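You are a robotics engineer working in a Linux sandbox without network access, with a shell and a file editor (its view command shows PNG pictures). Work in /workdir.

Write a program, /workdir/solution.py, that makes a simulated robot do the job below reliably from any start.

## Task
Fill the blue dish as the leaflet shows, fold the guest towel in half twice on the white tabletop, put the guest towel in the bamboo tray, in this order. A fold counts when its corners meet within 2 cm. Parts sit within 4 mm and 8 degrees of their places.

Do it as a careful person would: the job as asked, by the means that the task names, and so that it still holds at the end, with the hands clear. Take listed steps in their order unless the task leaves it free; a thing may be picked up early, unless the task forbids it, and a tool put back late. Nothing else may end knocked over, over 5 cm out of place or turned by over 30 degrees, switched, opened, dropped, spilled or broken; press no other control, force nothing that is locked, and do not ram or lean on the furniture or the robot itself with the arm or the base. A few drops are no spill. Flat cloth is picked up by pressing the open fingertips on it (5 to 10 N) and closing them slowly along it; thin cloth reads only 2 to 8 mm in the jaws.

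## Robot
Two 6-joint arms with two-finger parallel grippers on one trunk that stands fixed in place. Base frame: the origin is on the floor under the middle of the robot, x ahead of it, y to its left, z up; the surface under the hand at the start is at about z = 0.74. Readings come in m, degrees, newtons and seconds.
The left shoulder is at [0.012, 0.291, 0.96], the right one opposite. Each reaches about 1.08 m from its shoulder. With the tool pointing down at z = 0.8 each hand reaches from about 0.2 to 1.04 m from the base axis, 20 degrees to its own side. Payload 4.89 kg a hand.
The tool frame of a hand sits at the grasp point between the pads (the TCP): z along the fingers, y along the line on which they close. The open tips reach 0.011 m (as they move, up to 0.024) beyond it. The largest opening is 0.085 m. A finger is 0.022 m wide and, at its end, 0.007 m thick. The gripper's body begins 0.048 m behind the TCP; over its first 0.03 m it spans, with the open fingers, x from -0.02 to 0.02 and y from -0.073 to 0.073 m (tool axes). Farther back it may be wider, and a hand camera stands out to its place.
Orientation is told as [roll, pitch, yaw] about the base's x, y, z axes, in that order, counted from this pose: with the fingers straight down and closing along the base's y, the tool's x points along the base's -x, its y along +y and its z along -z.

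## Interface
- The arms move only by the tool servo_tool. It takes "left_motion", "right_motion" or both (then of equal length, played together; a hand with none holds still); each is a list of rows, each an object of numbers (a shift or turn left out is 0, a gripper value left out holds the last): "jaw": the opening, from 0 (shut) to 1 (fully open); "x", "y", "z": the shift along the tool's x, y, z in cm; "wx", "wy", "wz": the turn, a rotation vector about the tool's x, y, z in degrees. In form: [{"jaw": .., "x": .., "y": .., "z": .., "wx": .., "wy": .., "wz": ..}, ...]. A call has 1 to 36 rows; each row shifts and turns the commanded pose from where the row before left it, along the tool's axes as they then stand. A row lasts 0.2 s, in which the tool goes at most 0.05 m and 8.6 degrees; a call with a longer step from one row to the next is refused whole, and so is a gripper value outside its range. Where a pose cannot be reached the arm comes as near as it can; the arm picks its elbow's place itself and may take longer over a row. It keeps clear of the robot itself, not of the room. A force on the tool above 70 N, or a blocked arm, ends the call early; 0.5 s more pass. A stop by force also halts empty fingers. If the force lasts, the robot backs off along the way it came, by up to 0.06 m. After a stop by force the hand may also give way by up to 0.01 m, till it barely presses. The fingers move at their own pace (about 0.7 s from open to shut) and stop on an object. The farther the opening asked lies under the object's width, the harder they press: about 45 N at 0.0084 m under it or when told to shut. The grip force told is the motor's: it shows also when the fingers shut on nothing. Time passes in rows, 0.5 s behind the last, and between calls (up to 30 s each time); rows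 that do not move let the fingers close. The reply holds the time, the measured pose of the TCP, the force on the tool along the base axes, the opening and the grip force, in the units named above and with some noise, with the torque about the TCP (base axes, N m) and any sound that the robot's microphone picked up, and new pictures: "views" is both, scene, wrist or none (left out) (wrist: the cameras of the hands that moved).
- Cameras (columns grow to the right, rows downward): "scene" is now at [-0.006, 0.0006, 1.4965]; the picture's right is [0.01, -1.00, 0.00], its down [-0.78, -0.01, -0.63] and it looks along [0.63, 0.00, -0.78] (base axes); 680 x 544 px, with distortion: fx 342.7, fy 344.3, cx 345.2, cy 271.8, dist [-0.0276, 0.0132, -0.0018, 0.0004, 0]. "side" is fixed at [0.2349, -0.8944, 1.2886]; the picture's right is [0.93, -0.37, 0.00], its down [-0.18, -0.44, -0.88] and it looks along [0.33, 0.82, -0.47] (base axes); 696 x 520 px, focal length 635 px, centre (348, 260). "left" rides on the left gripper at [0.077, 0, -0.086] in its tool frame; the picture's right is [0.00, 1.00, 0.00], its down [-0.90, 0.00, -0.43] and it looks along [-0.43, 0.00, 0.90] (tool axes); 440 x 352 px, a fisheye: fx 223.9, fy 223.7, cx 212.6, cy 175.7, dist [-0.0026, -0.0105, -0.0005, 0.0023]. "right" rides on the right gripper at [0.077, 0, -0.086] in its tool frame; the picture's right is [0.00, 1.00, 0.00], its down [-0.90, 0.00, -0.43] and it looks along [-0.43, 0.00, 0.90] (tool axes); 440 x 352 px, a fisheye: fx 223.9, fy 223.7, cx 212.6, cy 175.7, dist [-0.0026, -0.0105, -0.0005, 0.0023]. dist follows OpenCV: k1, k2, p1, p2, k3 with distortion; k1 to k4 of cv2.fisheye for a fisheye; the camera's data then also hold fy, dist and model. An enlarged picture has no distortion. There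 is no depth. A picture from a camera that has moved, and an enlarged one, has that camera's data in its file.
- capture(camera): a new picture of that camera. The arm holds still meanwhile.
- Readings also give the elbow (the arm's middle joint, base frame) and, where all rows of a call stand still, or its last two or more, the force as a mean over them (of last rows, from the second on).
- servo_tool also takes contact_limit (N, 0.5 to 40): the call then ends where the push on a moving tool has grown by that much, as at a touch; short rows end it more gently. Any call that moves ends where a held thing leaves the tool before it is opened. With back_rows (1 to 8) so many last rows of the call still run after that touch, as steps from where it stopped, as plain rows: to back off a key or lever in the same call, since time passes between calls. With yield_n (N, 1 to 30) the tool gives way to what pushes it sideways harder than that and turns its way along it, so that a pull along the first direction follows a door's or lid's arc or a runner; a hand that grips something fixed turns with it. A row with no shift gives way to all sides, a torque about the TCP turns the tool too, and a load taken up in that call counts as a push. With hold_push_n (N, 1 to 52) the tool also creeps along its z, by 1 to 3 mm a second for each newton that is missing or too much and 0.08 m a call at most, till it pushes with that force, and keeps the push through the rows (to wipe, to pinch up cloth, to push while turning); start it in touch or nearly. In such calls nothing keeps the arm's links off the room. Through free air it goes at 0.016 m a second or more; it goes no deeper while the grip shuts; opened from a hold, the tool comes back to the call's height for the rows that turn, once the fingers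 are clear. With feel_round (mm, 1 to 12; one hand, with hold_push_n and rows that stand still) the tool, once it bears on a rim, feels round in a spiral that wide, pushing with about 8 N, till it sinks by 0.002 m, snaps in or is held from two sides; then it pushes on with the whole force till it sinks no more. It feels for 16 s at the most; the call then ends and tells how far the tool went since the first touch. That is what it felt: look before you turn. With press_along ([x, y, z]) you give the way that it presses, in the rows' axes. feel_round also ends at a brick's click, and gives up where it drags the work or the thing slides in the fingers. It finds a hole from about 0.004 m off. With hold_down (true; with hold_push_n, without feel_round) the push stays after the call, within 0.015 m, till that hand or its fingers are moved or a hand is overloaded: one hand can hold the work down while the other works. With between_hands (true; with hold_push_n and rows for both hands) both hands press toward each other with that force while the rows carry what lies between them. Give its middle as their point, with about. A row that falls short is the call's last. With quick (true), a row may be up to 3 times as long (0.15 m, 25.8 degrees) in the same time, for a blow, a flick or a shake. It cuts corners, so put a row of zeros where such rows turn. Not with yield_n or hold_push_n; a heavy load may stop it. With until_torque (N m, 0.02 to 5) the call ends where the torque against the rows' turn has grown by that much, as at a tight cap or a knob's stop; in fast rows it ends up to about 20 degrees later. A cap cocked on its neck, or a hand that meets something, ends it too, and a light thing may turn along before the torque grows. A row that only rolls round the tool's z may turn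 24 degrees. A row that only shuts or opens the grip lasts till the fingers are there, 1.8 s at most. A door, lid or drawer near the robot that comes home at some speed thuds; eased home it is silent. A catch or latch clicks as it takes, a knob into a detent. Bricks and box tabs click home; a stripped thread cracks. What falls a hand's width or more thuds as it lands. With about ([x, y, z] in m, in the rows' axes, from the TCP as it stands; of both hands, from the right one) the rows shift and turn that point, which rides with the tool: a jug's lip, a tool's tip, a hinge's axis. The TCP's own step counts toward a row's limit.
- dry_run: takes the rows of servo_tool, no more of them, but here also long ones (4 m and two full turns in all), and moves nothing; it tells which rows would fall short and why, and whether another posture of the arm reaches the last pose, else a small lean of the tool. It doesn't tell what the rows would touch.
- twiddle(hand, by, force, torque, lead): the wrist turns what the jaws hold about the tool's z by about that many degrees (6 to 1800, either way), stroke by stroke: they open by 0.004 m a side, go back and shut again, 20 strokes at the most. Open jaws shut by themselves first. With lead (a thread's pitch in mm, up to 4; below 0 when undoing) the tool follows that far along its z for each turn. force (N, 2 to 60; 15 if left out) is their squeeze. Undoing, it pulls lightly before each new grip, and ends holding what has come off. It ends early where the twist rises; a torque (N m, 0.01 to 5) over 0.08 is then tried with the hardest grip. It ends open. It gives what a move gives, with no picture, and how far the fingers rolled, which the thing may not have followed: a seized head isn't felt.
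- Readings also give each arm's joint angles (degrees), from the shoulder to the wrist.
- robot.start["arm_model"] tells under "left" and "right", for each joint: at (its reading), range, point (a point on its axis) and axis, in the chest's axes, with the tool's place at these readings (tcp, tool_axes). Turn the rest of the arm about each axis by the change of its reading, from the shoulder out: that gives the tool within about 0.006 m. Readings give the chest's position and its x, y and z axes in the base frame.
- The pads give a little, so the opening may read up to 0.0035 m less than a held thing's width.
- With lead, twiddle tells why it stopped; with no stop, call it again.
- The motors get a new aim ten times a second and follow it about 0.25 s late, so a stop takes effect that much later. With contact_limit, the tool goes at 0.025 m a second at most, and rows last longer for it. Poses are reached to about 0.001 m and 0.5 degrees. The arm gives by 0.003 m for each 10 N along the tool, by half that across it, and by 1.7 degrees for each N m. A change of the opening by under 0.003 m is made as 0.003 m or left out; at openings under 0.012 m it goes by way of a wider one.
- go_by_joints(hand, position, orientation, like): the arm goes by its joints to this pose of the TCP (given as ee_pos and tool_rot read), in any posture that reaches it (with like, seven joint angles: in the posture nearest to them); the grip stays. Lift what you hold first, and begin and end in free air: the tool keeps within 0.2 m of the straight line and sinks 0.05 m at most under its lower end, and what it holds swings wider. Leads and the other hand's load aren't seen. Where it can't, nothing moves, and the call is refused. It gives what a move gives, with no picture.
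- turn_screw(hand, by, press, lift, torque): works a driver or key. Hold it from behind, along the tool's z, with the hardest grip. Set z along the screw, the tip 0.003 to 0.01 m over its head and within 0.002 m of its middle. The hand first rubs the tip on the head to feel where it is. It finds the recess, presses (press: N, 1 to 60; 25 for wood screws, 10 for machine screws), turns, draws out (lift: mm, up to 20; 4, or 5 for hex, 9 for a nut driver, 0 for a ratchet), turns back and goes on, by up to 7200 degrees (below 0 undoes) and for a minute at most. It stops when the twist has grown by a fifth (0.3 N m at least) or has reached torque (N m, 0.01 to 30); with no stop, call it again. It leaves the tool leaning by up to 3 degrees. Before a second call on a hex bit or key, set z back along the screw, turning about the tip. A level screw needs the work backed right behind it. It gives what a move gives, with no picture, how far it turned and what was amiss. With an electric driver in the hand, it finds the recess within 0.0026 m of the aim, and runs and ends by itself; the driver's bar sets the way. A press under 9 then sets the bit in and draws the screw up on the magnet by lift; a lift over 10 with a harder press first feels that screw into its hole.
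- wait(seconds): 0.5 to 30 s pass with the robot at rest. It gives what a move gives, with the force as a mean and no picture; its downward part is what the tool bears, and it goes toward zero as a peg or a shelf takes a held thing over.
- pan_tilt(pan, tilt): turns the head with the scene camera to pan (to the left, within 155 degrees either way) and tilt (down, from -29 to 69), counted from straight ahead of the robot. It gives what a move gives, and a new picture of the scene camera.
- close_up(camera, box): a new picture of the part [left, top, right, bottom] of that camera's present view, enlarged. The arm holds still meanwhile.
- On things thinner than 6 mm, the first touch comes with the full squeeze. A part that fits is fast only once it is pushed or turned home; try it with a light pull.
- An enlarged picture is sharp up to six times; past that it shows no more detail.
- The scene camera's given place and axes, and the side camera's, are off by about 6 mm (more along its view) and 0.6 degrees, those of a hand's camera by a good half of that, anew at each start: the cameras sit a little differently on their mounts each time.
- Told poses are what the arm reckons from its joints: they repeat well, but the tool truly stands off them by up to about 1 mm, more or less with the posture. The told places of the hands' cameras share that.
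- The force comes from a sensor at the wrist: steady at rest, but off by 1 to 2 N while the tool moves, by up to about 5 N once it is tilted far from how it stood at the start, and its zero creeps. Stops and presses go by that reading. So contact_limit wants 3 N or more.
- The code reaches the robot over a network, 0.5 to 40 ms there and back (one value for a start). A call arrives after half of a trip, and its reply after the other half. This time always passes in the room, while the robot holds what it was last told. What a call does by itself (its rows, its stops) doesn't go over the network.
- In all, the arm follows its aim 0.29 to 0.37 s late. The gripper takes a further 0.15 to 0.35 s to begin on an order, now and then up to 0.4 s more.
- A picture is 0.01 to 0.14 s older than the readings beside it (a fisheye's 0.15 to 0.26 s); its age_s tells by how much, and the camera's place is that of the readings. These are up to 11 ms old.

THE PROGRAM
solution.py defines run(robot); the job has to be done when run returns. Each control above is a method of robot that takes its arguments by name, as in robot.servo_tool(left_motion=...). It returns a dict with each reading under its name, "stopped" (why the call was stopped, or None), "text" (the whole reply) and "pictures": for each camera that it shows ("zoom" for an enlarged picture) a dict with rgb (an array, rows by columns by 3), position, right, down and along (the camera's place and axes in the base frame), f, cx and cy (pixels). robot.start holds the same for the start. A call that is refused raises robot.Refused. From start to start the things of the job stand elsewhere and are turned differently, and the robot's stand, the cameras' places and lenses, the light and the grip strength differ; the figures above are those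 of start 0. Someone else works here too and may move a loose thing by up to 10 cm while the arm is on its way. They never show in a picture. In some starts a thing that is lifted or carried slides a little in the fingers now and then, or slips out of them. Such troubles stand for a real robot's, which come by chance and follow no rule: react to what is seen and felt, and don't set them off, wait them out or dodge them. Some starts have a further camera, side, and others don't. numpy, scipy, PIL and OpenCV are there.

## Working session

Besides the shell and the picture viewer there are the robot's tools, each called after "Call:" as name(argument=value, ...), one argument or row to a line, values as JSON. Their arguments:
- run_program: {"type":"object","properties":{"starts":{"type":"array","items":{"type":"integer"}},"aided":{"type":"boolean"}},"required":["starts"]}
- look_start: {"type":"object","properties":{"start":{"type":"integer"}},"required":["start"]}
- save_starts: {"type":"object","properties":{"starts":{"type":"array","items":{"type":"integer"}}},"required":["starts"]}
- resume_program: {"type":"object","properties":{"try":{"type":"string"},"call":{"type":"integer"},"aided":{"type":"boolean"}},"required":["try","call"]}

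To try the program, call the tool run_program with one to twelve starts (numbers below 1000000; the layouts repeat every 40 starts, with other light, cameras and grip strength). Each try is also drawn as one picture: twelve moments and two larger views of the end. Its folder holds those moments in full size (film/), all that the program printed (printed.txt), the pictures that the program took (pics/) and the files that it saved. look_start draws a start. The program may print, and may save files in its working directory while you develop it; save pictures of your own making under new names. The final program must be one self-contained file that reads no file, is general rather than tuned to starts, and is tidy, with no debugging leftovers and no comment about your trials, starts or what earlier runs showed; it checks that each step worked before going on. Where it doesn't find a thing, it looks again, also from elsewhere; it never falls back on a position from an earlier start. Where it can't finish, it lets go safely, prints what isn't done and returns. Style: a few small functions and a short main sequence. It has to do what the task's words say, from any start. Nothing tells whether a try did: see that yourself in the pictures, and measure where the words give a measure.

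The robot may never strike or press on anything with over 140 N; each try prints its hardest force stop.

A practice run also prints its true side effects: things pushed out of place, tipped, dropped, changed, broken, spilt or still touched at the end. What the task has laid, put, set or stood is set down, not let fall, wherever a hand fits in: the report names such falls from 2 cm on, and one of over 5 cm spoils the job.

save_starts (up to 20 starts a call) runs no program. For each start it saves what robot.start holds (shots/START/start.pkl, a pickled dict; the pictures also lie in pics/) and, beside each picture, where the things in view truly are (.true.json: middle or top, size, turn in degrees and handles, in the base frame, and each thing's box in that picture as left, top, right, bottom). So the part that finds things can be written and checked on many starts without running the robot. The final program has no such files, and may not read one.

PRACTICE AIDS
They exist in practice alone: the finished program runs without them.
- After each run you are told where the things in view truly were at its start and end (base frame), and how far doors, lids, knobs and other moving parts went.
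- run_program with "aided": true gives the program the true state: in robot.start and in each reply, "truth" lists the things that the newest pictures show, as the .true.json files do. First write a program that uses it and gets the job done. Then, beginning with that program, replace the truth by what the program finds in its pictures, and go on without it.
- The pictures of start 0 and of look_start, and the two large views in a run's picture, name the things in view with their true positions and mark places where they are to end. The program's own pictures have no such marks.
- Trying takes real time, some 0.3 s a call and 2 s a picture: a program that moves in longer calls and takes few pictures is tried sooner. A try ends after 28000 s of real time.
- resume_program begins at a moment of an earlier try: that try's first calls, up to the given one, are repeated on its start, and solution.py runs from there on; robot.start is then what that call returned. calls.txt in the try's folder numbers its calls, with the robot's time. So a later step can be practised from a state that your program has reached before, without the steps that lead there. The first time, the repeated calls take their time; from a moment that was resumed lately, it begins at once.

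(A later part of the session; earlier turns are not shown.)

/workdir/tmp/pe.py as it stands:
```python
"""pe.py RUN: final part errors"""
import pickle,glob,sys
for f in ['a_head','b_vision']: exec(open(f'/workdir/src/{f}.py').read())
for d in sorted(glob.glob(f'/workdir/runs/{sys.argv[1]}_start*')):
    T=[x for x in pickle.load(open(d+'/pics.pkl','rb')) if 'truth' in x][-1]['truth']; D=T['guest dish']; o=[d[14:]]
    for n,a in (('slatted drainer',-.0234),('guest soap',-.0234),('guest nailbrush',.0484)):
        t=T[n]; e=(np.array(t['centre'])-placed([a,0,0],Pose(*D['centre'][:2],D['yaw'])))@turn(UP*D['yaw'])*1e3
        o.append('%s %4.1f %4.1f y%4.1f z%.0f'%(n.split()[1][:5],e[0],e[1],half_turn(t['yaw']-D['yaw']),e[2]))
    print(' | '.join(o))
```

```bash
cd /workdir; cat src/c_rig.py src/d_find.py
```

```text
# ---------------------------------------------------------------- arms

# A hand's pose is [x, y, z, yaw, lean x, lean y]: the fingers point down and, by lean degrees, along x and y.
HANDS = ("left", "right")
ARM_BASES = {"left": (0.06, 0.42), "right": (0.06, -0.42)}
PARKED = {"left": [0.42, 0.62, 1.1, 0, 0, 0], "right": [0.42, -0.62, 1.1, 0, 0, 0]}
WRIST_REACH = 0.905
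HAND_LENGTH = 0.26
OPEN = 0.085


def tool_axes(pose):
    return turn(np.cross([*pose[4:], 0], UP)) @ turn(UP * pose[3]) @ np.diag([-1.0, 1.0, -1.0])


def hand_pose(readings, hand):
    axes = Rotation.from_euler("xyz", readings[hand + "_tool_rot"], degrees=True).as_matrix()
    lean = -axes[:2, 2] / max(np.hypot(*axes[:2, 2]), 1e-9) * np.degrees(np.arccos(min(axes[2, 2], 1)))
    yaw = heading(turn(np.cross(UP, [*lean, 0])) @ axes[:, 0])
    return np.array([*readings[hand + "_ee_pos"], yaw, *lean])


def finger_length(opening):
    """How far the fingertips stand out beyond the TCP."""
    return np.interp(opening, [0, 0.02, 0.04, 0.055, 0.07, OPEN], [0.0236, 0.024, 0.0222, 0.0198, 0.0161, 0.0106])


def aim(hand, tips, yaw, opening, lean=(0, 0)):
    """The hand's pose with its fingertips there, leaning further if the arm's reach demands it."""
    lean = np.array(lean[:2], float)
    outward = tips[:2] - tool_axes([0, 0, 0, 0, *lean])[:2, 2] * HAND_LENGTH - ARM_BASES[hand]
    lean += unit(outward) * np.degrees(max(0, np.linalg.norm(outward) - WRIST_REACH) / HAND_LENGTH)
    pose = np.array([*tips, yaw, *lean])
    return shifted(pose, -tool_axes(pose)[:, 2] * finger_length(opening))


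def shifted(pose, shift):
    return pose + np.array([*shift, 0, 0, 0])


def rows_along(poses):
    """The rows of servo_tool that lead from the first pose through the others."""
    rows = []
    for here, there in zip(poses, poses[1:]):
        axes = tool_axes(here)
        twist = Rotation.from_matrix(axes.T @ tool_axes(there)).as_rotvec(degrees=True)
        rows.append(dict(zip(("x", "y", "z", "wx", "wy", "wz"), map(float, [*(there - here)[:3] @ axes * 100, *twist]))))
    return rows


class Rig:
    """The robot with its newest readings and what it has learnt about its cameras."""

    def __init__(self, robot):
        self.robot = robot
        self.readings = dict(robot.start)
        self.mount_errors = {camera: np.zeros(6) for camera in (*HANDS, "scene")}

    def pose(self, hand):
        return hand_pose(self.readings, hand)

    def opening(self, hand):
        return self.readings[hand + "_width"]

    def tips(self, hand):
        pose = self.pose(hand)
        return pose[:3] + tool_axes(pose)[:, 2] * finger_length(self.opening(hand))

    def fingers(self, hand):
        """The corners of a box round each finger."""
        pose, opening = self.pose(hand), self.opening(hand)
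        finger = box(26, 16, -30, 1000 * finger_length(opening))
        return [(finger + [0, side * (opening / 2 + 0.008), 0]) @ tool_axes(pose).T + pose[:3] for side in (-1, 1)]

    def call(self, control, **arguments):
        try:
            return getattr(self.robot, control)(**arguments)
        except self.robot.Refused as refusal:
            raise Failed(f"{control} was refused: {refusal}") from None

    def servo(self, rows, **options):
        """Play the rows of each hand; a stop that was not asked for is a failure."""
        for first in range(0, len(next(iter(rows.values()))), 36):
            reply = self.call("servo_tool", **{hand + "_motion": rows[hand][first:first + 36] for hand in rows}, **options)
            self.readings.update(reply)
            if reply["stopped"] and "contact_limit" not in options:
                raise Failed(reply["stopped"])

    def follow(self, paths, **options):
        self.servo({hand: rows_along([self.pose(hand), *path]) + [{}] for hand, path in paths.items()}, **options)

    def move(self, goals, step=0.04, **options):
        """Take the hands straight to their goals, step metres a row at most."""
        ways = np.array([goal - self.pose(hand) for hand, goal in goals.items()])
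        rows = int(max(np.linalg.norm(ways[:, :3], axis=1).max() / step, np.linalg.norm(ways[:, 3:], axis=1).max() / 7.5)) + 1
        self.follow({hand: np.linspace(self.pose(hand), goal, rows + 1)[1:] for hand, goal in goals.items()}, **options)

    def shift(self, hands, shift, step=0.02, **options):
        self.move({hand: shifted(self.pose(hand), shift) for hand in hands}, step, **options)

    def feel_down(self, hand, depth):
        """Sink gently by depth or until something is touched, and ease off again."""
        count = min(int(depth / 0.0015) + 1, 35)
        path = [shifted(self.pose(hand), -UP * sunk) for sunk in [*np.linspace(0, depth, count + 1), depth - 0.001]]
        self.servo({hand: rows_along(path)}, contact_limit=4, back_rows=1)

    def grip(self, hands, opening, rows=1):
        self.servo({hand: [{"jaw": float(width / OPEN)} for width in np.linspace(self.opening(hand), opening, rows + 1)[1:].clip(0, OPEN)]
                    + [{}] for hand in hands})

    def rise(self, hands, height):
        for hand in hands:
            if self.tips(hand)[2] < TABLE + height - 0.005:
                self.shift([hand], UP * (TABLE + height - self.tips(hand)[2]))

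    def park(self, hands=HANDS):
        self.rise(hands, 0.12)
        self.move({hand: np.array(PARKED[hand], float) for hand in hands})

    def let_go(self, hands):
        """Set down whatever the hands may hold, open them and lift them clear."""
        for hand in hands:
            if self.readings[hand + "_gripper_force"] > 5 and self.opening(hand) > 0.002:
                self.feel_down(hand, max(self.tips(hand)[2] - TABLE - 0.02, 0.001))
        for hand in hands:
            self.grip([hand], self.opening(hand) + 0.014)
            self.rise([hand], 0.11)
        self.grip(hands, OPEN)

    def look(self, camera, centre, radius):
        """An enlarged picture of a round patch of the table."""
        lens = self.robot.start["pictures"][camera]
        rim = centre + np.array([direction(yaw) for yaw in range(0, 360, 15)]) * radius
        if camera in HANDS:
            then, now = hand_pose(self.robot.start, camera), self.pose(camera)
            rim = (rim - now[:3]) @ tool_axes(now) @ tool_axes(then).T + then[:3]
        x, y, z = np.array([lens["right"], lens["down"], lens["along"]]) @ (rim - lens["position"]).T
        spread = np.arctan2(np.hypot(x, y), z) / np.hypot(x, y) if camera in HANDS else 1 / np.maximum(z, 0.01)
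        pixels = (np.array([x, y]).T * spread[:, None] * lens["f"] + [lens["cx"], lens["cy"]]).clip(0, lens["rgb"].shape[1::-1])
        reply = self.call("close_up", camera=camera, box=[int(edge) for edge in (*pixels.min(0), *pixels.max(0))])
        fingers = self.fingers(camera) if camera in HANDS else []
        return corrected(dict(reply["pictures"]["zoom"], fingers=fingers), self.mount_errors[camera])



@contextmanager
def second_chance(rig, hands):
    """If what is tried goes wrong, let go and carry on, so that it can be tried anew."""
    try:
        yield
    except Failed as trouble:
        print("Trying again:", trouble)
        rig.let_go(hands)

# ---------------------------------------------------------------- finding things

def in_row(pose, tray):
    """Whether a pose lies in one row with the tray, as the things of the job do. The leaflet's pictures stand behind."""
    return abs(pose.x - tray.x) < 0.25 and -1.03 < pose.y - tray.y < 0.25


def overviews(rig, tray=None):
    """Pictures of the table: from the head with the arms out of the way, then from each hand held high."""
    rig.park()
    yield rig.look("scene", at((tray.x + 0.1, tray.y - 0.4), 0), 0.66) if tray else rig.look("scene", at((0.8, 0), 0), 0.9)
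    for hand, y in (("right", -0.25), ("right", -0.45), ("left", 0.1), ("left", 0.4)):
        rig.move({hand: aim(hand, at((0.7, y), 0.34), 0, OPEN)})
        picture = rig.look(hand, at((0.7, y), 0), 0.35)
        rig.park([hand])
        yield picture


def survey(rig, thing, tray=None):
    """The thing's rough pose: from the first view that shows it well, else from the one that shows it best."""
    found = []
    for picture in overviews(rig, tray):
        found += [seen for seen in sightings(picture, thing) if (in_row(seen.pose, tray) if tray else seen.pose.x > 0.3)]
        if any(seen.match > 0.55 for seen in found):
            break
    if not any(seen.match > 0.3 for seen in found):
        raise Failed(f"the {thing.name} is not to be seen")
    return max(found, key=lambda seen: seen.match).pose


def hover(rig, hand, thing, pose, yaw):
    """Hold the open hand over the thing and take a picture of it."""
    length = size(thing)[0]
    rig.move({hand: aim(hand, at(pose, max(0.11, 0.75 * length)), yaw, OPEN)})
    return rig.look(hand, at(pose, pose.lift + 0.01), length / 2 + max(0.04, 0.22 * length))


def best_sighting(picture, thing, guess, tray, lifts=()):
    """The likeliest sighting of the thing: upright or, if that fits badly, toppled."""
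    found = sightings(picture, thing, guess, lifts)[:1]
    if not found or found[0].match < 0.7:
        for points in TOPPLED.get(thing.name, []):
            found += sightings(picture, thing._replace(points=points), guess._replace(lift=0.0))[:1]
    found = [seen for seen in found if seen.match > 0.3 and in_row(seen.pose, tray)]
    return max(found, key=lambda seen: seen.match + 0.1 * (seen.thing is thing), default=None)


def locate(rig, hand, thing, guess, tray, lifts=()):
    """The thing as seen from close above; it is sought anew if it is not near the guess."""
    for attempt in range(6):
        seen = best_sighting(hover(rig, hand, thing, guess, half_turn(guess.yaw)), thing, guess, tray, lifts)
        if seen and distance(seen.pose, guess) < 0.012 and (seen.match > 0.5 or attempt > 3):
            return seen
        guess = seen.pose if seen and attempt != 2 else survey(rig, thing, tray)
    raise Failed(f"the {thing.name} cannot be made out")


def calibrate(rig, hand, thing, guess, tray):
    """Learn how the hand's camera sits on its mount by viewing a thing from three sides; returns the thing's pose."""
    for _ in range(3):
        views = []
        for yaw in (0, -80, 80):
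            seen = best_sighting(hover(rig, hand, thing, guess, yaw), thing, guess, tray)
            if seen:
                views.append(seen)
                guess = seen.pose
        if len(views) < 3:
            guess = survey(rig, thing, tray)
            continue
        error, rest = mount_error(views)
        if rest < 1.2:
            rig.mount_errors[hand] = error
            return locate(rig, hand, thing, guess, tray).pose
    raise Failed(f"the views of the {thing.name} do not agree")


def free_spot(rig, hand, seen, tray):
    """The nearest place round a sighted thing that has room for it and for the fingers."""
    centre = at(seen.pose, 0)
    rig.move({hand: aim(hand, centre + UP * 0.25, 0, OPEN)})
    taken = clutter(rig.look(hand, centre, 0.22), seen)
    for radius in np.arange(0, 0.16, 0.01):
        for spot in centre + SIDES[::3] @ np.eye(2, 3) * radius:
            if abs(spot[0] - tray.x) < 0.16 and (distance(taken.T, spot) < 0.062).sum() < 3:
                return spot
    raise Failed(f"there is no room round the {seen.thing.name}")
```

```bash
cd /workdir; cat src/e_dish.py src/g_main.py
```

```text
# ---------------------------------------------------------------- the dish

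# In the leaflet's order: where each part sits along the dish and over the table, and how deep the fingers take it.
Part = namedtuple("Part", "thing along lift depth")
PARTS = (Part(DRAINER, -0.0234, 0.005, 0.0085), Part(SOAP, -0.0234, 0.022, 0.016), Part(BRUSH, 0.0484, 0.005, 0.013))
CARRY_LIFT = 0.048


def seat(part, dish):
    return Pose(*placed([part.along, 0, 0], dish)[:2], dish.yaw, part.lift)


def is_seated(part, pose, dish):
    goal = seat(part, dish)
    return distance(pose, goal) < 0.003 and abs(pose.lift - goal.lift) < 0.006 and abs(half_turn(pose.yaw - goal.yaw)) < 6


def is_on_dish(pose, dish):
    return (offsets(at(pose, 0), dish) < [0.068, 0.025]).all()


def is_hemmed_in(seen):
    """Whether something is in the way where the fingers have to go down."""
    along, across = offsets(clutter(seen.picture, seen), seen.pose).T
    return ((along < 0.013) & (np.abs(across - size(seen.thing)[1] / 2 - 0.008) < 0.007)).sum() > 12


def holding(part, pose, lean=0):
    """The right hand's pose when it holds the part in that pose, the fingers leaning along it."""
    _, width, height = size(part.thing)
    yaw = half_turn(pose.yaw)
    return aim("right", at(pose, pose.lift + height - part.depth), yaw, width, direction(yaw) * lean)


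def pick(rig, part, pose, lean=0):
    """Take the part across its width and lift it just clear of the other things."""
    _, width, height = size(part.thing)
    rig.grip(["right"], width + 0.012)
    rig.move({"right": shifted(holding(part, pose, lean), UP * 0.045)})
    rig.feel_down("right", 0.046)
    if rig.tips("right")[2] > TABLE + pose.lift + height - 0.002:
        raise Failed(f"the fingers do not get down beside the {part.thing.name}")
    rig.grip(["right"], width - 0.010, rows=4)
    if abs(rig.opening("right") - width) > 0.004:
        raise Failed(f"the {part.thing.name} is not in the fingers")
    rig.shift(["right"], UP * max(CARRY_LIFT - pose.lift, 0.012), 0.012)


def leave(rig):
    rig.grip(["right"], rig.opening("right") + 0.010, rows=3)
    rig.shift(["right"], UP * 0.04, 0.01)
    rig.grip(["right"], OPEN)


def put_aside(rig, part, seen, tray, roll):
    """Put a part that lies badly on a free spot, where it settles; with roll, turn it over by a quarter on the way."""
    spot = free_spot(rig, "right", seen, tray)
    pick(rig, part._replace(thing=seen.thing), seen.pose, 25 * roll)
    yaw = -90 if roll else rig.pose("right")[3]
    rig.move({"right": aim("right", at(spot, rig.tips("right")[2] - TABLE), yaw, rig.opening("right"), (0, 55 * roll))}, 0.025)
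    rig.feel_down("right", rig.tips("right")[2] - TABLE)
    leave(rig)


def draw_aside(rig, seen, tray):
    """Draw a part to a free spot with the shut fingertips on its top."""
    way = free_spot(rig, "right", seen, tray) - at(seen.pose, 0)
    rig.grip(["right"], 0)
    rig.move({"right": aim("right", at(seen.pose, 0.07), half_turn(seen.pose.yaw), 0)})
    rig.feel_down("right", 0.06)
    rig.follow({"right": [shifted(rig.pose("right"), way * share) for share in np.linspace(-0.2, 1, 30).clip(0)]}, hold_push_n=5)
    leave(rig)


def slide_in_hand(rig, picture, part):
    """How far the part is seen to have slid in the fingers from where they took it."""
    _, width, height = size(part.thing)
    if abs(rig.opening("right") - width) > 0.004:
        raise Failed(f"the {part.thing.name} has slipped out")
    tips, yaw = rig.tips("right"), rig.pose("right")[3]
    meant = Pose(*tips[:2], yaw, tips[2] - TABLE + part.depth - height)
    for pose, match, _ in sightings(picture, part.thing, meant, [meant.lift]):
        along, sunk = (at(pose, 0) - tips) @ direction(yaw), meant.lift - pose.lift
        if match > 0.5 and distance(pose, meant) < 0.03 and abs(pose.yaw - yaw) < 15 and -0.005 < sunk < 0.02:
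            return direction(yaw) * along * (abs(along) > 0.002) - UP * max(sunk, 0)
    return np.zeros(3)


def line_up(rig, part, dish, tray):
    """Bring the held part over its seat, by sight of both; returns its slide in the hand and the dish's pose."""
    known = [dish]
    for _ in range(4):
        goal = seat(part, known[-1])
        rig.move({"right": holding(part, goal._replace(lift=CARRY_LIFT))}, 0.025)
        picture = rig.look("right", at(goal, 0.02) - direction(half_turn(goal.yaw)) * 0.03, 0.115)
        slide = slide_in_hand(rig, picture, part)
        seen = best_sighting(picture, DISH, known[-1], tray)
        if not seen:
            break
        for dish in known:
            if distance(seen.pose, dish) < 0.004 and abs(seen.pose.yaw - dish.yaw) < 3:
                return slide, dish
        known.append(seen.pose)
    raise Failed("the dish is not where it was")


def set_down(rig, part, dish, tray):
    """Lower the held part onto its seat, anew if it meets the rim, and let go; returns whether it got right down."""
    for _ in range(3):
        slide, dish = line_up(rig, part, dish, tray)
        goal = shifted(holding(part, seat(part, dish)), -slide)
        depth = rig.pose("right")[2] - goal[2]
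        rig.move({"right": shifted(goal, UP * depth)}, 0.01)
        rig.feel_down("right", depth + 0.003)
        landed = rig.pose("right")[2] < goal[2] + 0.008
        if landed:
            break
    leave(rig)
    return landed


def put_in_dish(rig, part, dish, tray):
    """Put one part in its place, by touch and by sight; returns the dish's pose."""
    pose, landed = survey(rig, part.thing, tray), True
    for tries_left in range(12, -1, -1):
        dish = locate(rig, "right", DISH, dish, tray).pose
        seen = locate(rig, "right", part.thing, pose, tray, (0.0, part.lift))
        on_dish, upright = is_on_dish(seen.pose, dish), seen.thing is part.thing
        level, landed = landed and upright and seen.match > 0.5, False
        if level and is_seated(part, seen.pose, dish):
            return dish
        if tries_left:
            with second_chance(rig, ["right"]):
                if not on_dish and is_hemmed_in(seen):
                    draw_aside(rig, seen, tray)
                elif not upright or (on_dish and not level):
                    put_aside(rig, part, seen, tray, roll=not on_dish)
                else:
                    pick(rig, part, seen.pose)
                    landed = set_down(rig, part, dish, tray)
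            pose = Pose(*rig.tips("right")[:2], rig.pose("right")[3], part.lift * landed)
    raise Failed(f"the {part.thing.name} is not in its place")


def fill_dish(rig, tray):
    dish = calibrate(rig, "right", DISH, survey(rig, DISH, tray), tray)
    if divider_side(hover(rig, "right", DISH, dish, half_turn(dish.yaw)), dish) < 0:
        dish = dish._replace(yaw=dish.yaw + 180)
    # The soap sits loose on the drainer, so it is checked once more at the end.
    for part in (*PARTS, PARTS[1]):
        dish = put_in_dish(rig, part, dish, tray)



# ---------------------------------------------------------------- the job

def run(robot):
    rig = Rig(robot)
    to_do = {"fill the dish": fill_dish, "fold the towel twice": fold_towel, "put the towel in the tray": put_in_tray}
    try:
        tray = survey(rig, TRAY)
        for name, step in list(to_do.items()):
            step(rig, tray)
            del to_do[name]
    except Failed as trouble:
        print(f"Stopped: {trouble}. Not done: {', '.join(to_do)}.")
    for hand in HANDS:
        with suppress(Failed):
            rig.let_go([hand])
            rig.park([hand])
```

```bash
cd /workdir; cat src/f_towel.py; cat dev/m_drop.py; cat tmp/build.sh tmp/bdrop.sh tmp/dr.sh; ls dev tmp | head -100
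```

```text
# ---------------------------------------------------------------- the towel

# The towel as seen from above. A corner is named by its side and its end, 1 standing for left and for far.
Cloth = namedtuple("Cloth", "outline middle left ahead extent")
SIDE = {"left": 1, "right": -1}
LAYER = 0.005
# The outline's extent along left and ahead after 0, 1 and 2 folds, and how far off it is when corners just fail to meet.
SHAPES = (((0.431, 0.292), (0.03, 0.03)), ((0.434, 0.147), (0.02, 0.012)), ((0.218, 0.144), (0.013, 0.02)))


def towel_outline(rig, hand, centre, radius, height):
    picture = rig.look(hand, at(centre, 0), radius)
    found = outlines(picture, TOWEL)
    if not found:
        raise Failed("the towel is not where it was")
    return on_level(picture, found[0], height) * [1, 1, 0]


def cloth(outline):
    middle, _, yaw = cv2.minAreaRect(outline[:, :2].astype(np.float32))
    ahead = direction((yaw + 45) % 90 - 45)
    left = np.cross(UP, ahead)
    return Cloth(outline, np.array([*middle, 0]), left, ahead, np.ptp([outline @ left, outline @ ahead], axis=1))


def survey_towel(rig, tray):
    for picture in overviews(rig, tray):
        for outline in outlines(picture, TOWEL):
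            towel = cloth(on_level(picture, outline, LAYER))
            if 0.01 < towel.extent.prod() < 0.2 and in_row(Pose(*towel.middle), tray):
                return towel
    raise Failed("the towel is not to be seen")


def view_towel(rig, tray):
    """The towel as the left hand's camera sees it from high above its middle."""
    towel = survey_towel(rig, tray)
    for _ in range(3):
        centre = towel.middle
        rig.move({"left": aim("left", at(centre, 0.3), 0, OPEN)})
        towel = cloth(towel_outline(rig, "left", centre, 0.3, LAYER * (2 if towel.extent[0] < 0.3 else 1)))
        if distance(towel.middle, centre) < 0.04:
            break
    return towel


def folds_in(towel):
    for folds, (extent, tolerance) in enumerate(SHAPES):
        if (np.abs(towel.extent - extent) < tolerance).all():
            return folds
    raise Failed("the towel lies neither flat nor neatly folded")


def corner(towel, side, end):
    return towel.outline[np.argmax(towel.outline @ (side * towel.left + end * towel.ahead))]


def corner_shift(rig, hand, towel, side, end):
    """How far a corner lies from where it was seen before."""
    before = corner(towel, side, end)
    return corner(towel._replace(outline=towel_outline(rig, hand, before, 0.05, LAYER)), side, end) - before


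def come_down(rig, spots, yaws, opening, height, lean=(0, 0)):
    """Bring the fingertips, so far apart, to just over the cloth."""
    rig.move({hand: aim(hand, at(spots[hand], height + 0.07), yaws[hand], opening, lean) for hand in spots})
    rig.grip(spots, opening)
    rig.move({hand: aim(hand, at(spots[hand], height + 0.003), yaws[hand], opening, lean) for hand in spots}, 0.005, contact_limit=10)


def check_hold(rig, hands):
    if min(rig.opening(hand) for hand in hands) < 0.0022:
        raise Failed("the towel is not in the fingers")


def pinch(rig, hands, opening):
    """Press the open fingertips on the cloth and close them slowly along it."""
    rows = [{}] * 4 + [{"jaw": float(width / OPEN)} for width in np.linspace(opening, 0, 10)] + [{}] * 3
    rig.servo({hand: rows for hand in hands}, hold_push_n=7)
    check_hold(rig, hands)


def pinch_left_edge(rig, towel, share, layers, opening, lean):
    """Pinch all layers, that share of the way along the left edge: one finger goes down beside them, one on top."""
    spot = corner(towel, 1, -1) * (1 - share) + corner(towel, 1, 1) * share
    beside = towel.outline[np.abs((towel.outline - spot) @ towel.ahead) < 0.012]
    spot += towel.left * (((beside - spot) @ towel.left).max() + 0.005 - opening / 2)
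    come_down(rig, {"left": spot}, {"left": heading(towel.ahead)}, opening, LAYER * (layers + 1) / 2 + 0.002, -towel.left * lean)
    if np.linalg.norm(corner_shift(rig, "left", towel, 1, -1)) > 0.006 * layers:
        raise Failed("the towel has moved")
    pinch(rig, ["left"], opening)


def arch(rig, hand, start, end, height, angles):
    """Poses along half an ellipse from start to end; past its top the wrist leans ahead of the fingers."""
    back = unit((start - end) * [1, 1, 0])
    poses = []
    for angle in angles:
        tips = start + (end - start) * (1 - np.cos(np.radians(angle))) / 2 + UP * height * np.sin(np.radians(angle))
        poses.append(aim(hand, tips, rig.pose(hand)[3], 0, back * max(0, angle - 90) / 2))
    return poses


def release(rig, hands, opening, onward):
    """Open the fingers and draw them off the edge, so that what was pinched up rolls out flat."""
    rig.grip(hands, opening)
    rig.shift(hands, onward * 0.07, 0.008)
    rig.shift(hands, UP * 0.06)
    rig.grip(hands, OPEN)


def square_up(rig, towel, tray):
    """Draw the towel by its near corners to a place beside the tray where both hands reach it; False if it lies there."""
    spots = {hand: corner(towel, side, -1) + towel.ahead * 0.04 - side * towel.left * 0.03 for hand, side in SIDE.items()}
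    left_x, right_x = (min(spots[hand][0], max(tray.x - 0.13, 0.51)) for hand in HANDS)
    left_y = tray.y - size(TRAY)[1] / 2 - 0.062
    right_y = left_y - np.sqrt(distance(*spots.values()) ** 2 - (left_x - right_x) ** 2)
    goals = {"left": np.array([left_x, left_y, 0]), "right": np.array([right_x, right_y, 0])}
    if max(distance(goals[hand], spots[hand]) for hand in HANDS) < 0.015:
        return False
    twist = heading(goals["left"] - goals["right"]) - heading(spots["left"] - spots["right"])
    come_down(rig, spots, {hand: heading(-side * towel.left) for hand, side in SIDE.items()}, 0.04, LAYER)
    ways = {hand: np.array([*(goals[hand] - spots[hand]), twist, 0, 0]) for hand in HANDS}
    shares = [0] * 4 + list(np.linspace(0, 1, 20))
    rig.follow({hand: [rig.pose(hand) + ways[hand] * share for share in shares] for hand in HANDS}, hold_push_n=5)
    rig.shift(HANDS, UP * 0.06)
    rig.grip(HANDS, OPEN)
    return True


def first_fold(rig, towel):
    """Lay the far edge on the near one, with a hand at each corner."""
    spots = {hand: corner(towel, side, 1) - towel.ahead * 0.015 - side * towel.left * 0.024 for hand, side in SIDE.items()}
    come_down(rig, spots, {hand: heading(-side * towel.left) for hand, side in SIDE.items()}, 0.04, LAYER)
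    if max(np.linalg.norm(corner_shift(rig, hand, towel, side, 1)) for hand, side in SIDE.items()) > 0.008:
        raise Failed("the towel has moved")
    pinch(rig, HANDS, 0.04)
    starts = {hand: at(rig.tips(hand), LAYER) for hand in HANDS}
    ends = {}
    for hand, side in SIDE.items():
        # The left corner stays a little short sideways: it gains that much on the inside of the second fold.
        near, far = corner(towel, side, -1), corner(towel, side, 1)
        sideways = (far - near) @ towel.left * (0.5 + 0.3 * side) - 0.024 * side
        ends[hand] = at(near + towel.ahead * (0.066 - 0.006 * side) + towel.left * sideways, 0.022)

    def swing(angles):
        rig.follow({hand: arch(rig, hand, starts[hand], ends[hand], 0.085, angles) for hand in HANDS})
        check_hold(rig, HANDS)

    try:
        swing(range(9, 91, 9))
        for hand, side in SIDE.items():
            ends[hand] += towel.ahead * np.clip(corner_shift(rig, hand, towel, side, -1) @ towel.ahead - 0.015, -0.015, 0.015)
        swing(range(99, 181, 9))
    except Failed:
        for angle in (90, 45, 9):
            rig.move({hand: arch(rig, hand, starts[hand], ends[hand], 0.085, [angle])[0] for hand in HANDS}, 0.02)
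        raise
    release(rig, HANDS, 0.021, -towel.ahead)


def second_fold(rig, towel):
    """Lift the left end, which draws the strip away from the dish, and lay it on the right end where that then lies."""
    pinch_left_edge(rig, towel, 0.36, 2, 0.045, 8)
    start, yaw = rig.tips("left"), rig.pose("left")[3]
    across = (start - corner(towel, 1, -1)) @ towel.ahead
    rig.move({"left": aim("left", at(start + towel.left * 0.03, 0.2), yaw, 0)}, 0.012)
    rig.move({"left": aim("left", at(start - towel.left * 0.06, 0.14), yaw, 0)}, 0.012)
    check_hold(rig, ["left"])
    top = rig.tips("left")
    lying = towel._replace(outline=towel_outline(rig, "left", top - towel.left * 0.21, 0.11, LAYER))
    near, far = corner(lying, -1, -1), corner(lying, -1, 1)
    if not (0.1 < distance(near, far) < 0.18 and (top - near) @ towel.left > 0.12):
        raise Failed("the towel's right end is not to be seen")
    end = at(near + unit(far - near) * across + towel.left * 0.065, 0.03)
    rig.follow({"left": arch(rig, "left", at(2 * top - end, LAYER), end, top[2] - TABLE - 0.017, range(96, 181, 6))})
    release(rig, ["left"], 0.025, -towel.left)


def draw_into_tray(rig, towel, tray):
    """Take the towel by its last crease and draw it over the rim. The wrist trails, which keeps the layers even."""
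    pinch_left_edge(rig, towel, 0.5, 4, 0.05, 25)
    left = direction(tray.yaw + 90)
    goal = at(tray, 0) + left * (towel.extent[0] - 0.152)
    rig.move({"left": aim("left", at(rig.tips("left") - towel.left * 0.005, 0.055), rig.pose("left")[3], 0, towel.left * 17)}, 0.008)
    for short, height, lean in ((0.09, 0.055, 17), (0.0, 0.045, 17), (-0.003, 0.035, -40)):
        rig.move({"left": aim("left", at(goal - left * short, height), tray.yaw, 0, left * lean)}, 0.012)
        check_hold(rig, ["left"])
    rig.grip(["left"], 0.04, rows=3)
    rig.shift(["left"], -tool_axes(rig.pose("left"))[:, 2] * 0.08, 0.01)
    rig.grip(["left"], OPEN)


def is_in_tray(towel, tray):
    return (offsets(towel.outline, tray) < size(TRAY)[:2] / 2 + 0.003).all()


def fold_towel(rig, tray):
    tray = calibrate(rig, "left", TRAY, survey(rig, TRAY), tray)
    for tries_left in range(9, -1, -1):
        towel = view_towel(rig, tray)
        folds = folds_in(towel)
        if folds == 2:
            return
        if tries_left:
            with second_chance(rig, HANDS):
                if folds == 1:
                    second_fold(rig, towel)
                elif tries_left < 5 or not square_up(rig, towel, tray):
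                    first_fold(rig, towel)
    raise Failed("the towel is not folded twice")


def put_in_tray(rig, tray):
    for tries_left in range(4, -1, -1):
        rig.park()
        tray = locate(rig, "left", TRAY, tray, tray).pose
        towel = view_towel(rig, tray)
        if folds_in(towel) == 2 and is_in_tray(towel, tray):
            return
        if not tries_left or corner(towel, 1, -1)[1] > tray.y + 0.08:
            break
        with second_chance(rig, ["left"]):
            draw_into_tray(rig, towel, tray)
    raise Failed("the towel does not lie in the tray")
_line_up = line_up
DROPPED = set()
def line_up(rig, part, dish, tray):
    if part.thing.name in DROPPED: return _line_up(rig, part, dish, tray)
    DROPPED.add(part.thing.name)
    rng = np.random.default_rng(VARIANT * 7 + len(DROPPED))
    here, goal = rig.pose('right'), holding(part, seat(part, dish)._replace(lift=CARRY_LIFT))
    way = goal - here; n = int(max(np.linalg.norm(way[:3]) / 0.025, np.linalg.norm(way[3:]) / 7.5)) + 1
    rows = rows_along(list(np.linspace(here, goal, n + 1))) + [{}]
    k = max(0, n - 1 - int(rng.integers(0, 4)))
    rows[k]['jaw'] = float((rig.opening('right') + 0.005) / OPEN)
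    rig.servo({'right': rows[:k + 2]}); rig.robot.wait(seconds=1); rig.robot.capture(camera='right')
    t = TRUTH[NAMES[part.thing.name]]
    note('DROP', part.thing.name, 'k', k, n, 'off %.0f' % (distance(t['centre'], seat(part, dish)) * 1000), 'z', t['centre'][2], 'tilt', t.get('tilt'))
    raise Failed('injected')
def main(robot):
    rig = Rig(robot)
    try: fill_dish(rig, survey(rig, TRAY))
    except Failed as e: print('END', e)
    rig.let_go(['right']); rig.park()
cd /workdir; cat src/*.py "$@" dev/hooks.py > solution.py; python3 -c "exec(open('/workdir/solution.py').read())"
cd /workdir; sh tmp/build.sh ${1:-dev/m_drop.py}; sed -i 's/^def print(\*a): note(.PRINT., \*a); _print(\*a)/def print(*a): note("PRINT", *a)/' solution.py
cd /workdir; for d in runs/$1_start*; do echo "== ${d#runs/$1_}: $(grep -h 'DROP\|PRINT\|aside begin' $d/log.txt | grep -v injected | cut -d' ' -f1,3- | sed 's/PRINT Trying again://; s/DROP//; s/_aside begin//; s/ k [0-9]* [0-9]*//; s/the fingers do not get down beside the/notdown/; s/is not in the fingers/notin/; s/stopped in row.*left the.*/SLIP/; s/stopped in row.*limit at/FORCE/' | cut -c1-60 | tr '\n' ';')"; done; python3 tmp/pe.py $1
dev:
e1.py
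e2.py
e3.py
e4.py
e5.py
e6.py
hooks.py
lib0.py
m_dish.py
m_drop.py
m_pat.py
m_towel.py
vis0.py

tmp:
a.png
after.py
b.png
b_vision_old.py
bdrop.sh
build.sh
dishres.py
dr.sh
f_towel_dev.py
m0.png
m1.png
mk.py
mk2.py
mont.py
pe.py
pics.py
sp.py
src_before_recovery
t1.py
t2.py
t3.py
t3b.py
t4.py
t5.py
t6.py
t7.py
t8.py
tl.sh
tv.py
```

```bash
cd /workdir; cat dev/hooks.py 2>/dev/null; cat tmp/sp.py tmp/mk2.py tmp/after.py; sh tmp/dr.sh 021 | cut -c1-220 | head -120
```

```text
import pickle, functools
np.set_printoptions(precision=3, suppress=True, linewidth=200)
LOG = []
NAMES = {'dish': 'guest dish', 'drainer': 'slatted drainer', 'soap': 'guest soap', 'nailbrush': 'guest nailbrush', 'tray': 'bamboo tray', 'towel': 'guest towel'}
TRUTH = {}
class Spy:
    def __init__(s, robot):
        s._r = robot; s.start = robot.start; s.Refused = robot.Refused; s.n = 0; s.t = 0
        for t in robot.start.get('truth', []): TRUTH[t['name']] = t
    def __getattr__(s, name):
        f = getattr(s._r, name)
        def g(**k):
            r = f(**k); s.n += 1; s.t = r.get('time_s', s.t)
            for t in r.get('truth', []) or []: TRUTH[t['name']] = t
            if r.get('stopped'): note('  stop', r['stopped'][:90])
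            return r
        return g
def note(*a):
    LOG.append(' '.join(map(str, ('#%d' % SPY.n, 't%.0f' % SPY.t) + a)))
def terr(name, p):
    t = TRUTH.get(NAMES[name])
    if not t: return '(%.4f %.4f %.1f l%.1f)' % (p.x, p.y, p.yaw, p.lift * 1000)
    c = t.get('centre', t.get('top'))
    return 'tilt%d ' % t.get('tilt', 0) + 'err(%.1f %.1f %.1f l%.1f)' % ((p.x - c[0]) * 1000, (p.y - c[1]) * 1000, half_turn(p.yaw - t['yaw']), p.lift * 1000 - (t['foot_top_z'][0] - TABLE) * 1000 if 'foot_top_z' in t else 0)
PICS = []
_sightings = sightings
def sightings(picture, thing, guess=None, free=()):
    r = _sightings(picture, thing, guess, free)
    if guess is not None: note('  see', thing.name, *([terr(thing.name, r[0].pose), 'm%.2f' % r[0].match, 'l%.1f' % (r[0].pose.lift * 1000)] if r else ['none']))
    PICS.append(dict(n=SPY.n, pic=picture, thing=thing.name, guess=None if guess is None else tuple(guess), free=free, truth=dict(TRUTH)))
    return r
def wrap(name):
    f = globals()[name]
    def g(rig, *a, **k):
        note(name, 'begin')
        try: r = f(rig, *a, **k)
        except Failed as e: note(name, 'FAILED', e); raise
        note(name, 'end', 'R', rig.pose('right')[:3], 'w %.1f %.1f' % (rig.opening('left') * 1000, rig.opening('right') * 1000))
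        return r
    globals()[name] = g
for _n in ['pick', 'set_down', 'pinch', 'put_aside', 'draw_aside']:
    if _n in globals(): wrap(_n)
_outlines = outlines
def outlines(picture, thing, *a):
    if thing is TOWEL: PICS.append(dict(n=SPY.n, pic=picture, thing='towel', guess=None, truth=dict(TRUTH)))
    return _outlines(picture, thing, *a)
def towel_truth(rig, tag, zoom=None):
    t = TRUTH.get('guest towel')
    if zoom and t:
        c = np.array(t['own_corners']).mean(0) if zoom == 1 else np.array(t.get('centre'))
        lens = rig.robot.start['pictures'].get('side')
        if lens:
            u, v = project(lens, np.array(t['centre']))[0]; h = 130
            r = rig.robot.close_up(camera='side', box=[int(max(0, u - h)), int(max(0, v - h * .75)), int(min(696, u + h)), int(min(520, v + h * .75))])
            PICS.append(dict(n=SPY.n, pic=dict(r['pictures']['zoom'], fingers=[]), thing=None, tag=tag, guess=None)); t = TRUTH.get('guest towel')
    if not t: return
    C = np.array(t['own_corners']) * 1000
    if np.linalg.norm(C[0] - C[1]) > 300:
        u = unit((C[0] - C[1]) * [1, 1, 0]); M = np.array([u, np.cross(u, UP), UP])
        note('TOWEL', tag, 'C0', C[0], 'C1', C[1], '3-0', (M @ (C[3] - C[0])).round(), '2-1', (M @ (C[2] - C[1])).round(), 'top', t['top_z'])
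    else:
        a = heading(np.array(t['centre']) * 1000 - C.mean(0)) + 33.5; u = direction(a); M = np.array([u, np.cross(u, UP), UP])
        note('TOWEL', tag, 'C1', C[1], *[(M @ (C[k] - C[1])).round() for k in (2, 3, 0)], 'spread %.1f' % max(distance(a, b) for a in C for b in C), '3d %.1f' % max(np.linalg.norm(a - b) for a in C for b in C), 'top', t['top_z'], t['lies_open'], t['centre'], 'dir %.0f' % a)
def snap(rig, tag, hand='left'):
    lens = rig.robot.start['pictures'].get('side')
    if lens:
        (u, v), d = project(lens, rig.tips(hand)); h = 0.1 * lens['f'] / d
        r = rig.robot.close_up(camera='side', box=[int(max(0, u - h)), int(max(0, v - h * .6)), int(min(696, u + h)), int(min(520, v + h * .9))])
        PICS.append(dict(n=SPY.n, pic=dict(r['pictures']['zoom'], fingers=[]), thing=None, tag=tag, guess=None))
    towel_truth(rig, tag)
_fd = Rig.feel_down
def fd(self, hand, depth):
    z = self.tips(hand)[2]; _fd(self, hand, depth)
    note('  felt %.1f of %.1f, tips %.1f' % ((z - self.tips(hand)[2]) * 1000, depth * 1000, (self.tips(hand)[2] - TABLE) * 1000), self.readings[hand + '_force'])
Rig.feel_down = fd
_vt = view_towel
def view_towel(rig, tray):
    t = _vt(rig, tray)
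    try: f = folds_in(t)
    except Failed: f = 9
    note('extent', t.extent, 'folds', f, 'in tray', is_in_tray(t, tray))
    towel_truth(rig, 'tray' if distance(t.middle, tray) < 0.1 else 'fold%d' % f, 2)
    return t
_cs = corner_shift
def corner_shift(rig, hand, towel, side, end):
    r = _cs(rig, hand, towel, side, end); note('  corner shift', hand, side, end, r * 1000); return r
_print = print
def print(*a): note('PRINT', *a); _print(*a)
_run = run
def run(robot):
    global SPY, VARIANT
    import os
    VARIANT = int(os.getcwd().split('start')[-1].split('_')[0])
    SPY = Spy(robot)
    try: (main if 'main' in globals() else _run)(SPY)
    finally:
        open('log.txt', 'w').write('\n'.join(LOG) + '\n'); pickle.dump(PICS, open('pics.pkl', 'wb'))
"""sp.py COLS run:n[,n..] ... : shows the pictures of calls with outlines"""
import pickle,sys,glob
sys.path.insert(0,'/workdir/tmp'); from mont import mont
for f in ['a_head','b_vision']: exec(open(f'/workdir/src/{f}.py').read())
TH={t.name:t for t in (DISH,DRAINER,SOAP,BRUSH,TRAY,TOWEL)}
ims=[];labels=[]
for a in sys.argv[2:]:
    run,ns=a.split(':'); P=pickle.load(open(f'/workdir/runs/{run}/pics.pkl','rb'))
    for n in ns.split(','):
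        X=[x for x in P if str(x['n'])==n or x.get('tag')==n][:3 if n.isdigit() else 1]
        if not X: print('none',run,n); continue
        im=np.ascontiguousarray(X[0]['pic']['rgb'][...,::-1]).copy()
        for x,c in zip(X,[(0,255,255),(0,0,255),(255,0,255)]):
            for o in (outlines(x['pic'],TH[x['thing']]) if x['thing'] else []): im[o[:,1],o[:,0]]=c
        im=cv2.resize(im,(440,int(440*im.shape[0]/im.shape[1])))
        cv2.putText(im,f'{run} #{n}',(5,18),0,0.55,(255,0,0),2); ims.append(im)
mont(ims,'/workdir/tmp/m0.png',int(sys.argv[1]))
"""mk2.py run:n ... : picture, outlines at three clean-ups, true model"""
import pickle,sys
sys.path.insert(0,'/workdir/tmp'); from mont import mont
for f in ['a_head','b_vision']: exec(open(f'/workdir/src/{f}.py').read())
TH={t.name:t for t in (DISH,DRAINER,SOAP,BRUSH,TRAY,TOWEL)}
NAMES = {'dish': 'guest dish', 'drainer': 'slatted drainer', 'soap': 'guest soap', 'nailbrush': 'guest nailbrush', 'tray': 'bamboo tray'}
ims=[]
for a in sys.argv[1:]:
    run,n=a.split(':'); x=[x for x in pickle.load(open(f'/workdir/runs/{run}/pics.pkl','rb')) if str(x['n'])==n][0]
    th=TH[x['thing']]; pic=x['pic']; t=x['truth'][NAMES[x['thing']]]
    im=np.ascontiguousarray(pic['rgb'][...,::-1]).copy()
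    for st,col in ((0,(0,255,255)),(0.012,(0,255,0))):
        for o in outlines(pic,th,st): im[o[:,1],o[:,0]]=col
    pose=Pose(*t['centre'][:2],t['yaw'],t['foot_top_z'][0]-TABLE)
    px,d=project(pic,placed(th.points,pose)); ring=np.vstack([p+SIDES*th.rounding*pic['f']/dd for p,dd in zip(px,d)])
    cv2.polylines(im,[cv2.convexHull(ring.round().astype(np.int32))],True,(0,0,255),1)
    c=px.mean(0).astype(int); h=int(pic['rgb'].shape[0]*.42)
    im=im[max(0,c[1]-h):c[1]+h,max(0,c[0]-h):c[0]+h]
    im=cv2.resize(im,(440,440)); cv2.putText(im,a,(5,18),0,0.55,(255,0,0),2); ims.append(im)
mont(ims,'/workdir/tmp/m0.png',3)
"""after.py RUN start:thing ... : the first close view of the thing after its drop"""
import pickle,sys,re
sys.path.insert(0,'/workdir/tmp'); from mont import mont
for f in ['a_head','b_vision']: exec(open(f'/workdir/src/{f}.py').read())
ims=[]
for a in sys.argv[2:]:
    s,th=a.split(':'); d=f'/workdir/runs/{sys.argv[1]}_start{s}'
    n=[int(l.split()[0][1:]) for l in open(d+'/log.txt') if f'DROP {th}' in l][0]
    P=pickle.load(open(d+'/pics.pkl','rb')); x=[x for x in P if x['n']>n and x['thing'].startswith(th) and x['guess']]
    x=x[1] if len(x)>1 and x[1]['n']-x[0]['n']<3 else x[0]
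    im=cv2.resize(np.ascontiguousarray(x['pic']['rgb'][...,::-1]),(330,330)); cv2.putText(im,f"{a} #{x['n']}",(5,18),0,0.55,(255,0,0),2); ims.append(im)
mont(ims,'/workdir/tmp/m0.png',4)
== start81: #29  drainer off 63 z 0.748 tilt 0;#38 draw;
== start82: #29  drainer off 76 z 0.757 tilt 17;#38 draw;
== start83: #31  drainer off 45 z 0.764 tilt 0;#40 put;#59  notdown drainer;#69  notdown drainer;#79  notdown drainer;#89  notdown drainer;#99  notdown drainer;#109  notdown drainer;#119  notdown drainer;#129  notdown dr
== start84: #31  drainer off 5 z 0.759 tilt 12;#38 put;#43  notdown drainer;#50 put;#55  notdown drainer;#62 put;#67  notdown drainer;#74 put;#79  notdown drainer;#86 put;#91  notdown drainer;#98 put;#103  notdown draine
== start87: #29  SLIP;#43  SLIP;#54  the drainer notin;
== start88: #29  drainer off 65 z 0.757 tilt 15;#38 draw;
== start89: #29  drainer off 10 z 0.76 tilt 13;#36 put;#41  notdown drainer;#48 put;#53  notdown drainer;#60 put;#65  notdown drainer;#72 put;#77  notdown drainer;#84 put;#89  notdown drainer;#96 put;#101  notdown draine
== start90: #31  drainer off 2 z 0.753 tilt 0;#38 put;#54 put;#70 draw;#87 draw;
== start94: #35  drainer off 99 z 0.748 tilt 0;
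== start95: #35  drainer off 69 z 0.768 tilt 37;#53 draw;#77 draw;#101 draw;
021_start81 | drain -0.9  0.2 y-1.0 z57 | soap 218.2 154.5 y30.0 z11 | nailb -72.6 236.8 y65.0 z14
021_start82 | drain -0.6 -1.3 y 0.0 z57 | soap 143.2 83.0 y-53.0 z11 | nailb 94.9 -92.6 y-12.0 z14
021_start83 | drain -52.4 47.9 y-10.0 z18 | soap -108.5 271.0 y-53.0 z11 | nailb -242.3  5.8 y-51.0 z14
021_start84 | drain -61.0 -4.3 y 0.0 z17 | soap -205.6 -95.0 y-65.0 z11 | nailb -155.7 83.2 y42.0 z14
021_start87 | drain  0.6 -0.5 y 0.0 z51 | soap 225.3 -49.7 y11.0 z11 | nailb 40.3 -89.7 y-8.0 z14
021_start88 | drain  0.4 -0.4 y 0.0 z57 | soap -115.4 -70.4 y81.0 z11 | nailb -284.8 -37.1 y-64.0 z14
021_start89 | drain -1.5 -10.1 y-8.0 z20 | soap 97.6 -174.1 y33.0 z11 | nailb -256.7 29.3 y-52.0 z14
021_start90 | drain -1.8  0.8 y-1.0 z57 | soap -82.9 171.4 y-70.0 z11 | nailb -60.1 167.6 y 8.0 z14
021_start94 | drain  0.8  0.4 y 0.0 z56 | soap -113.0 -74.7 y-89.0 z11 | nailb -286.3 -138.0 y-60.0 z14
021_start95 | drain  1.4  0.4 y-1.0 z54 | soap -214.8 -179.9 y-48.0 z11 | nailb -138.8 -138.4 y-22.0 z14
```

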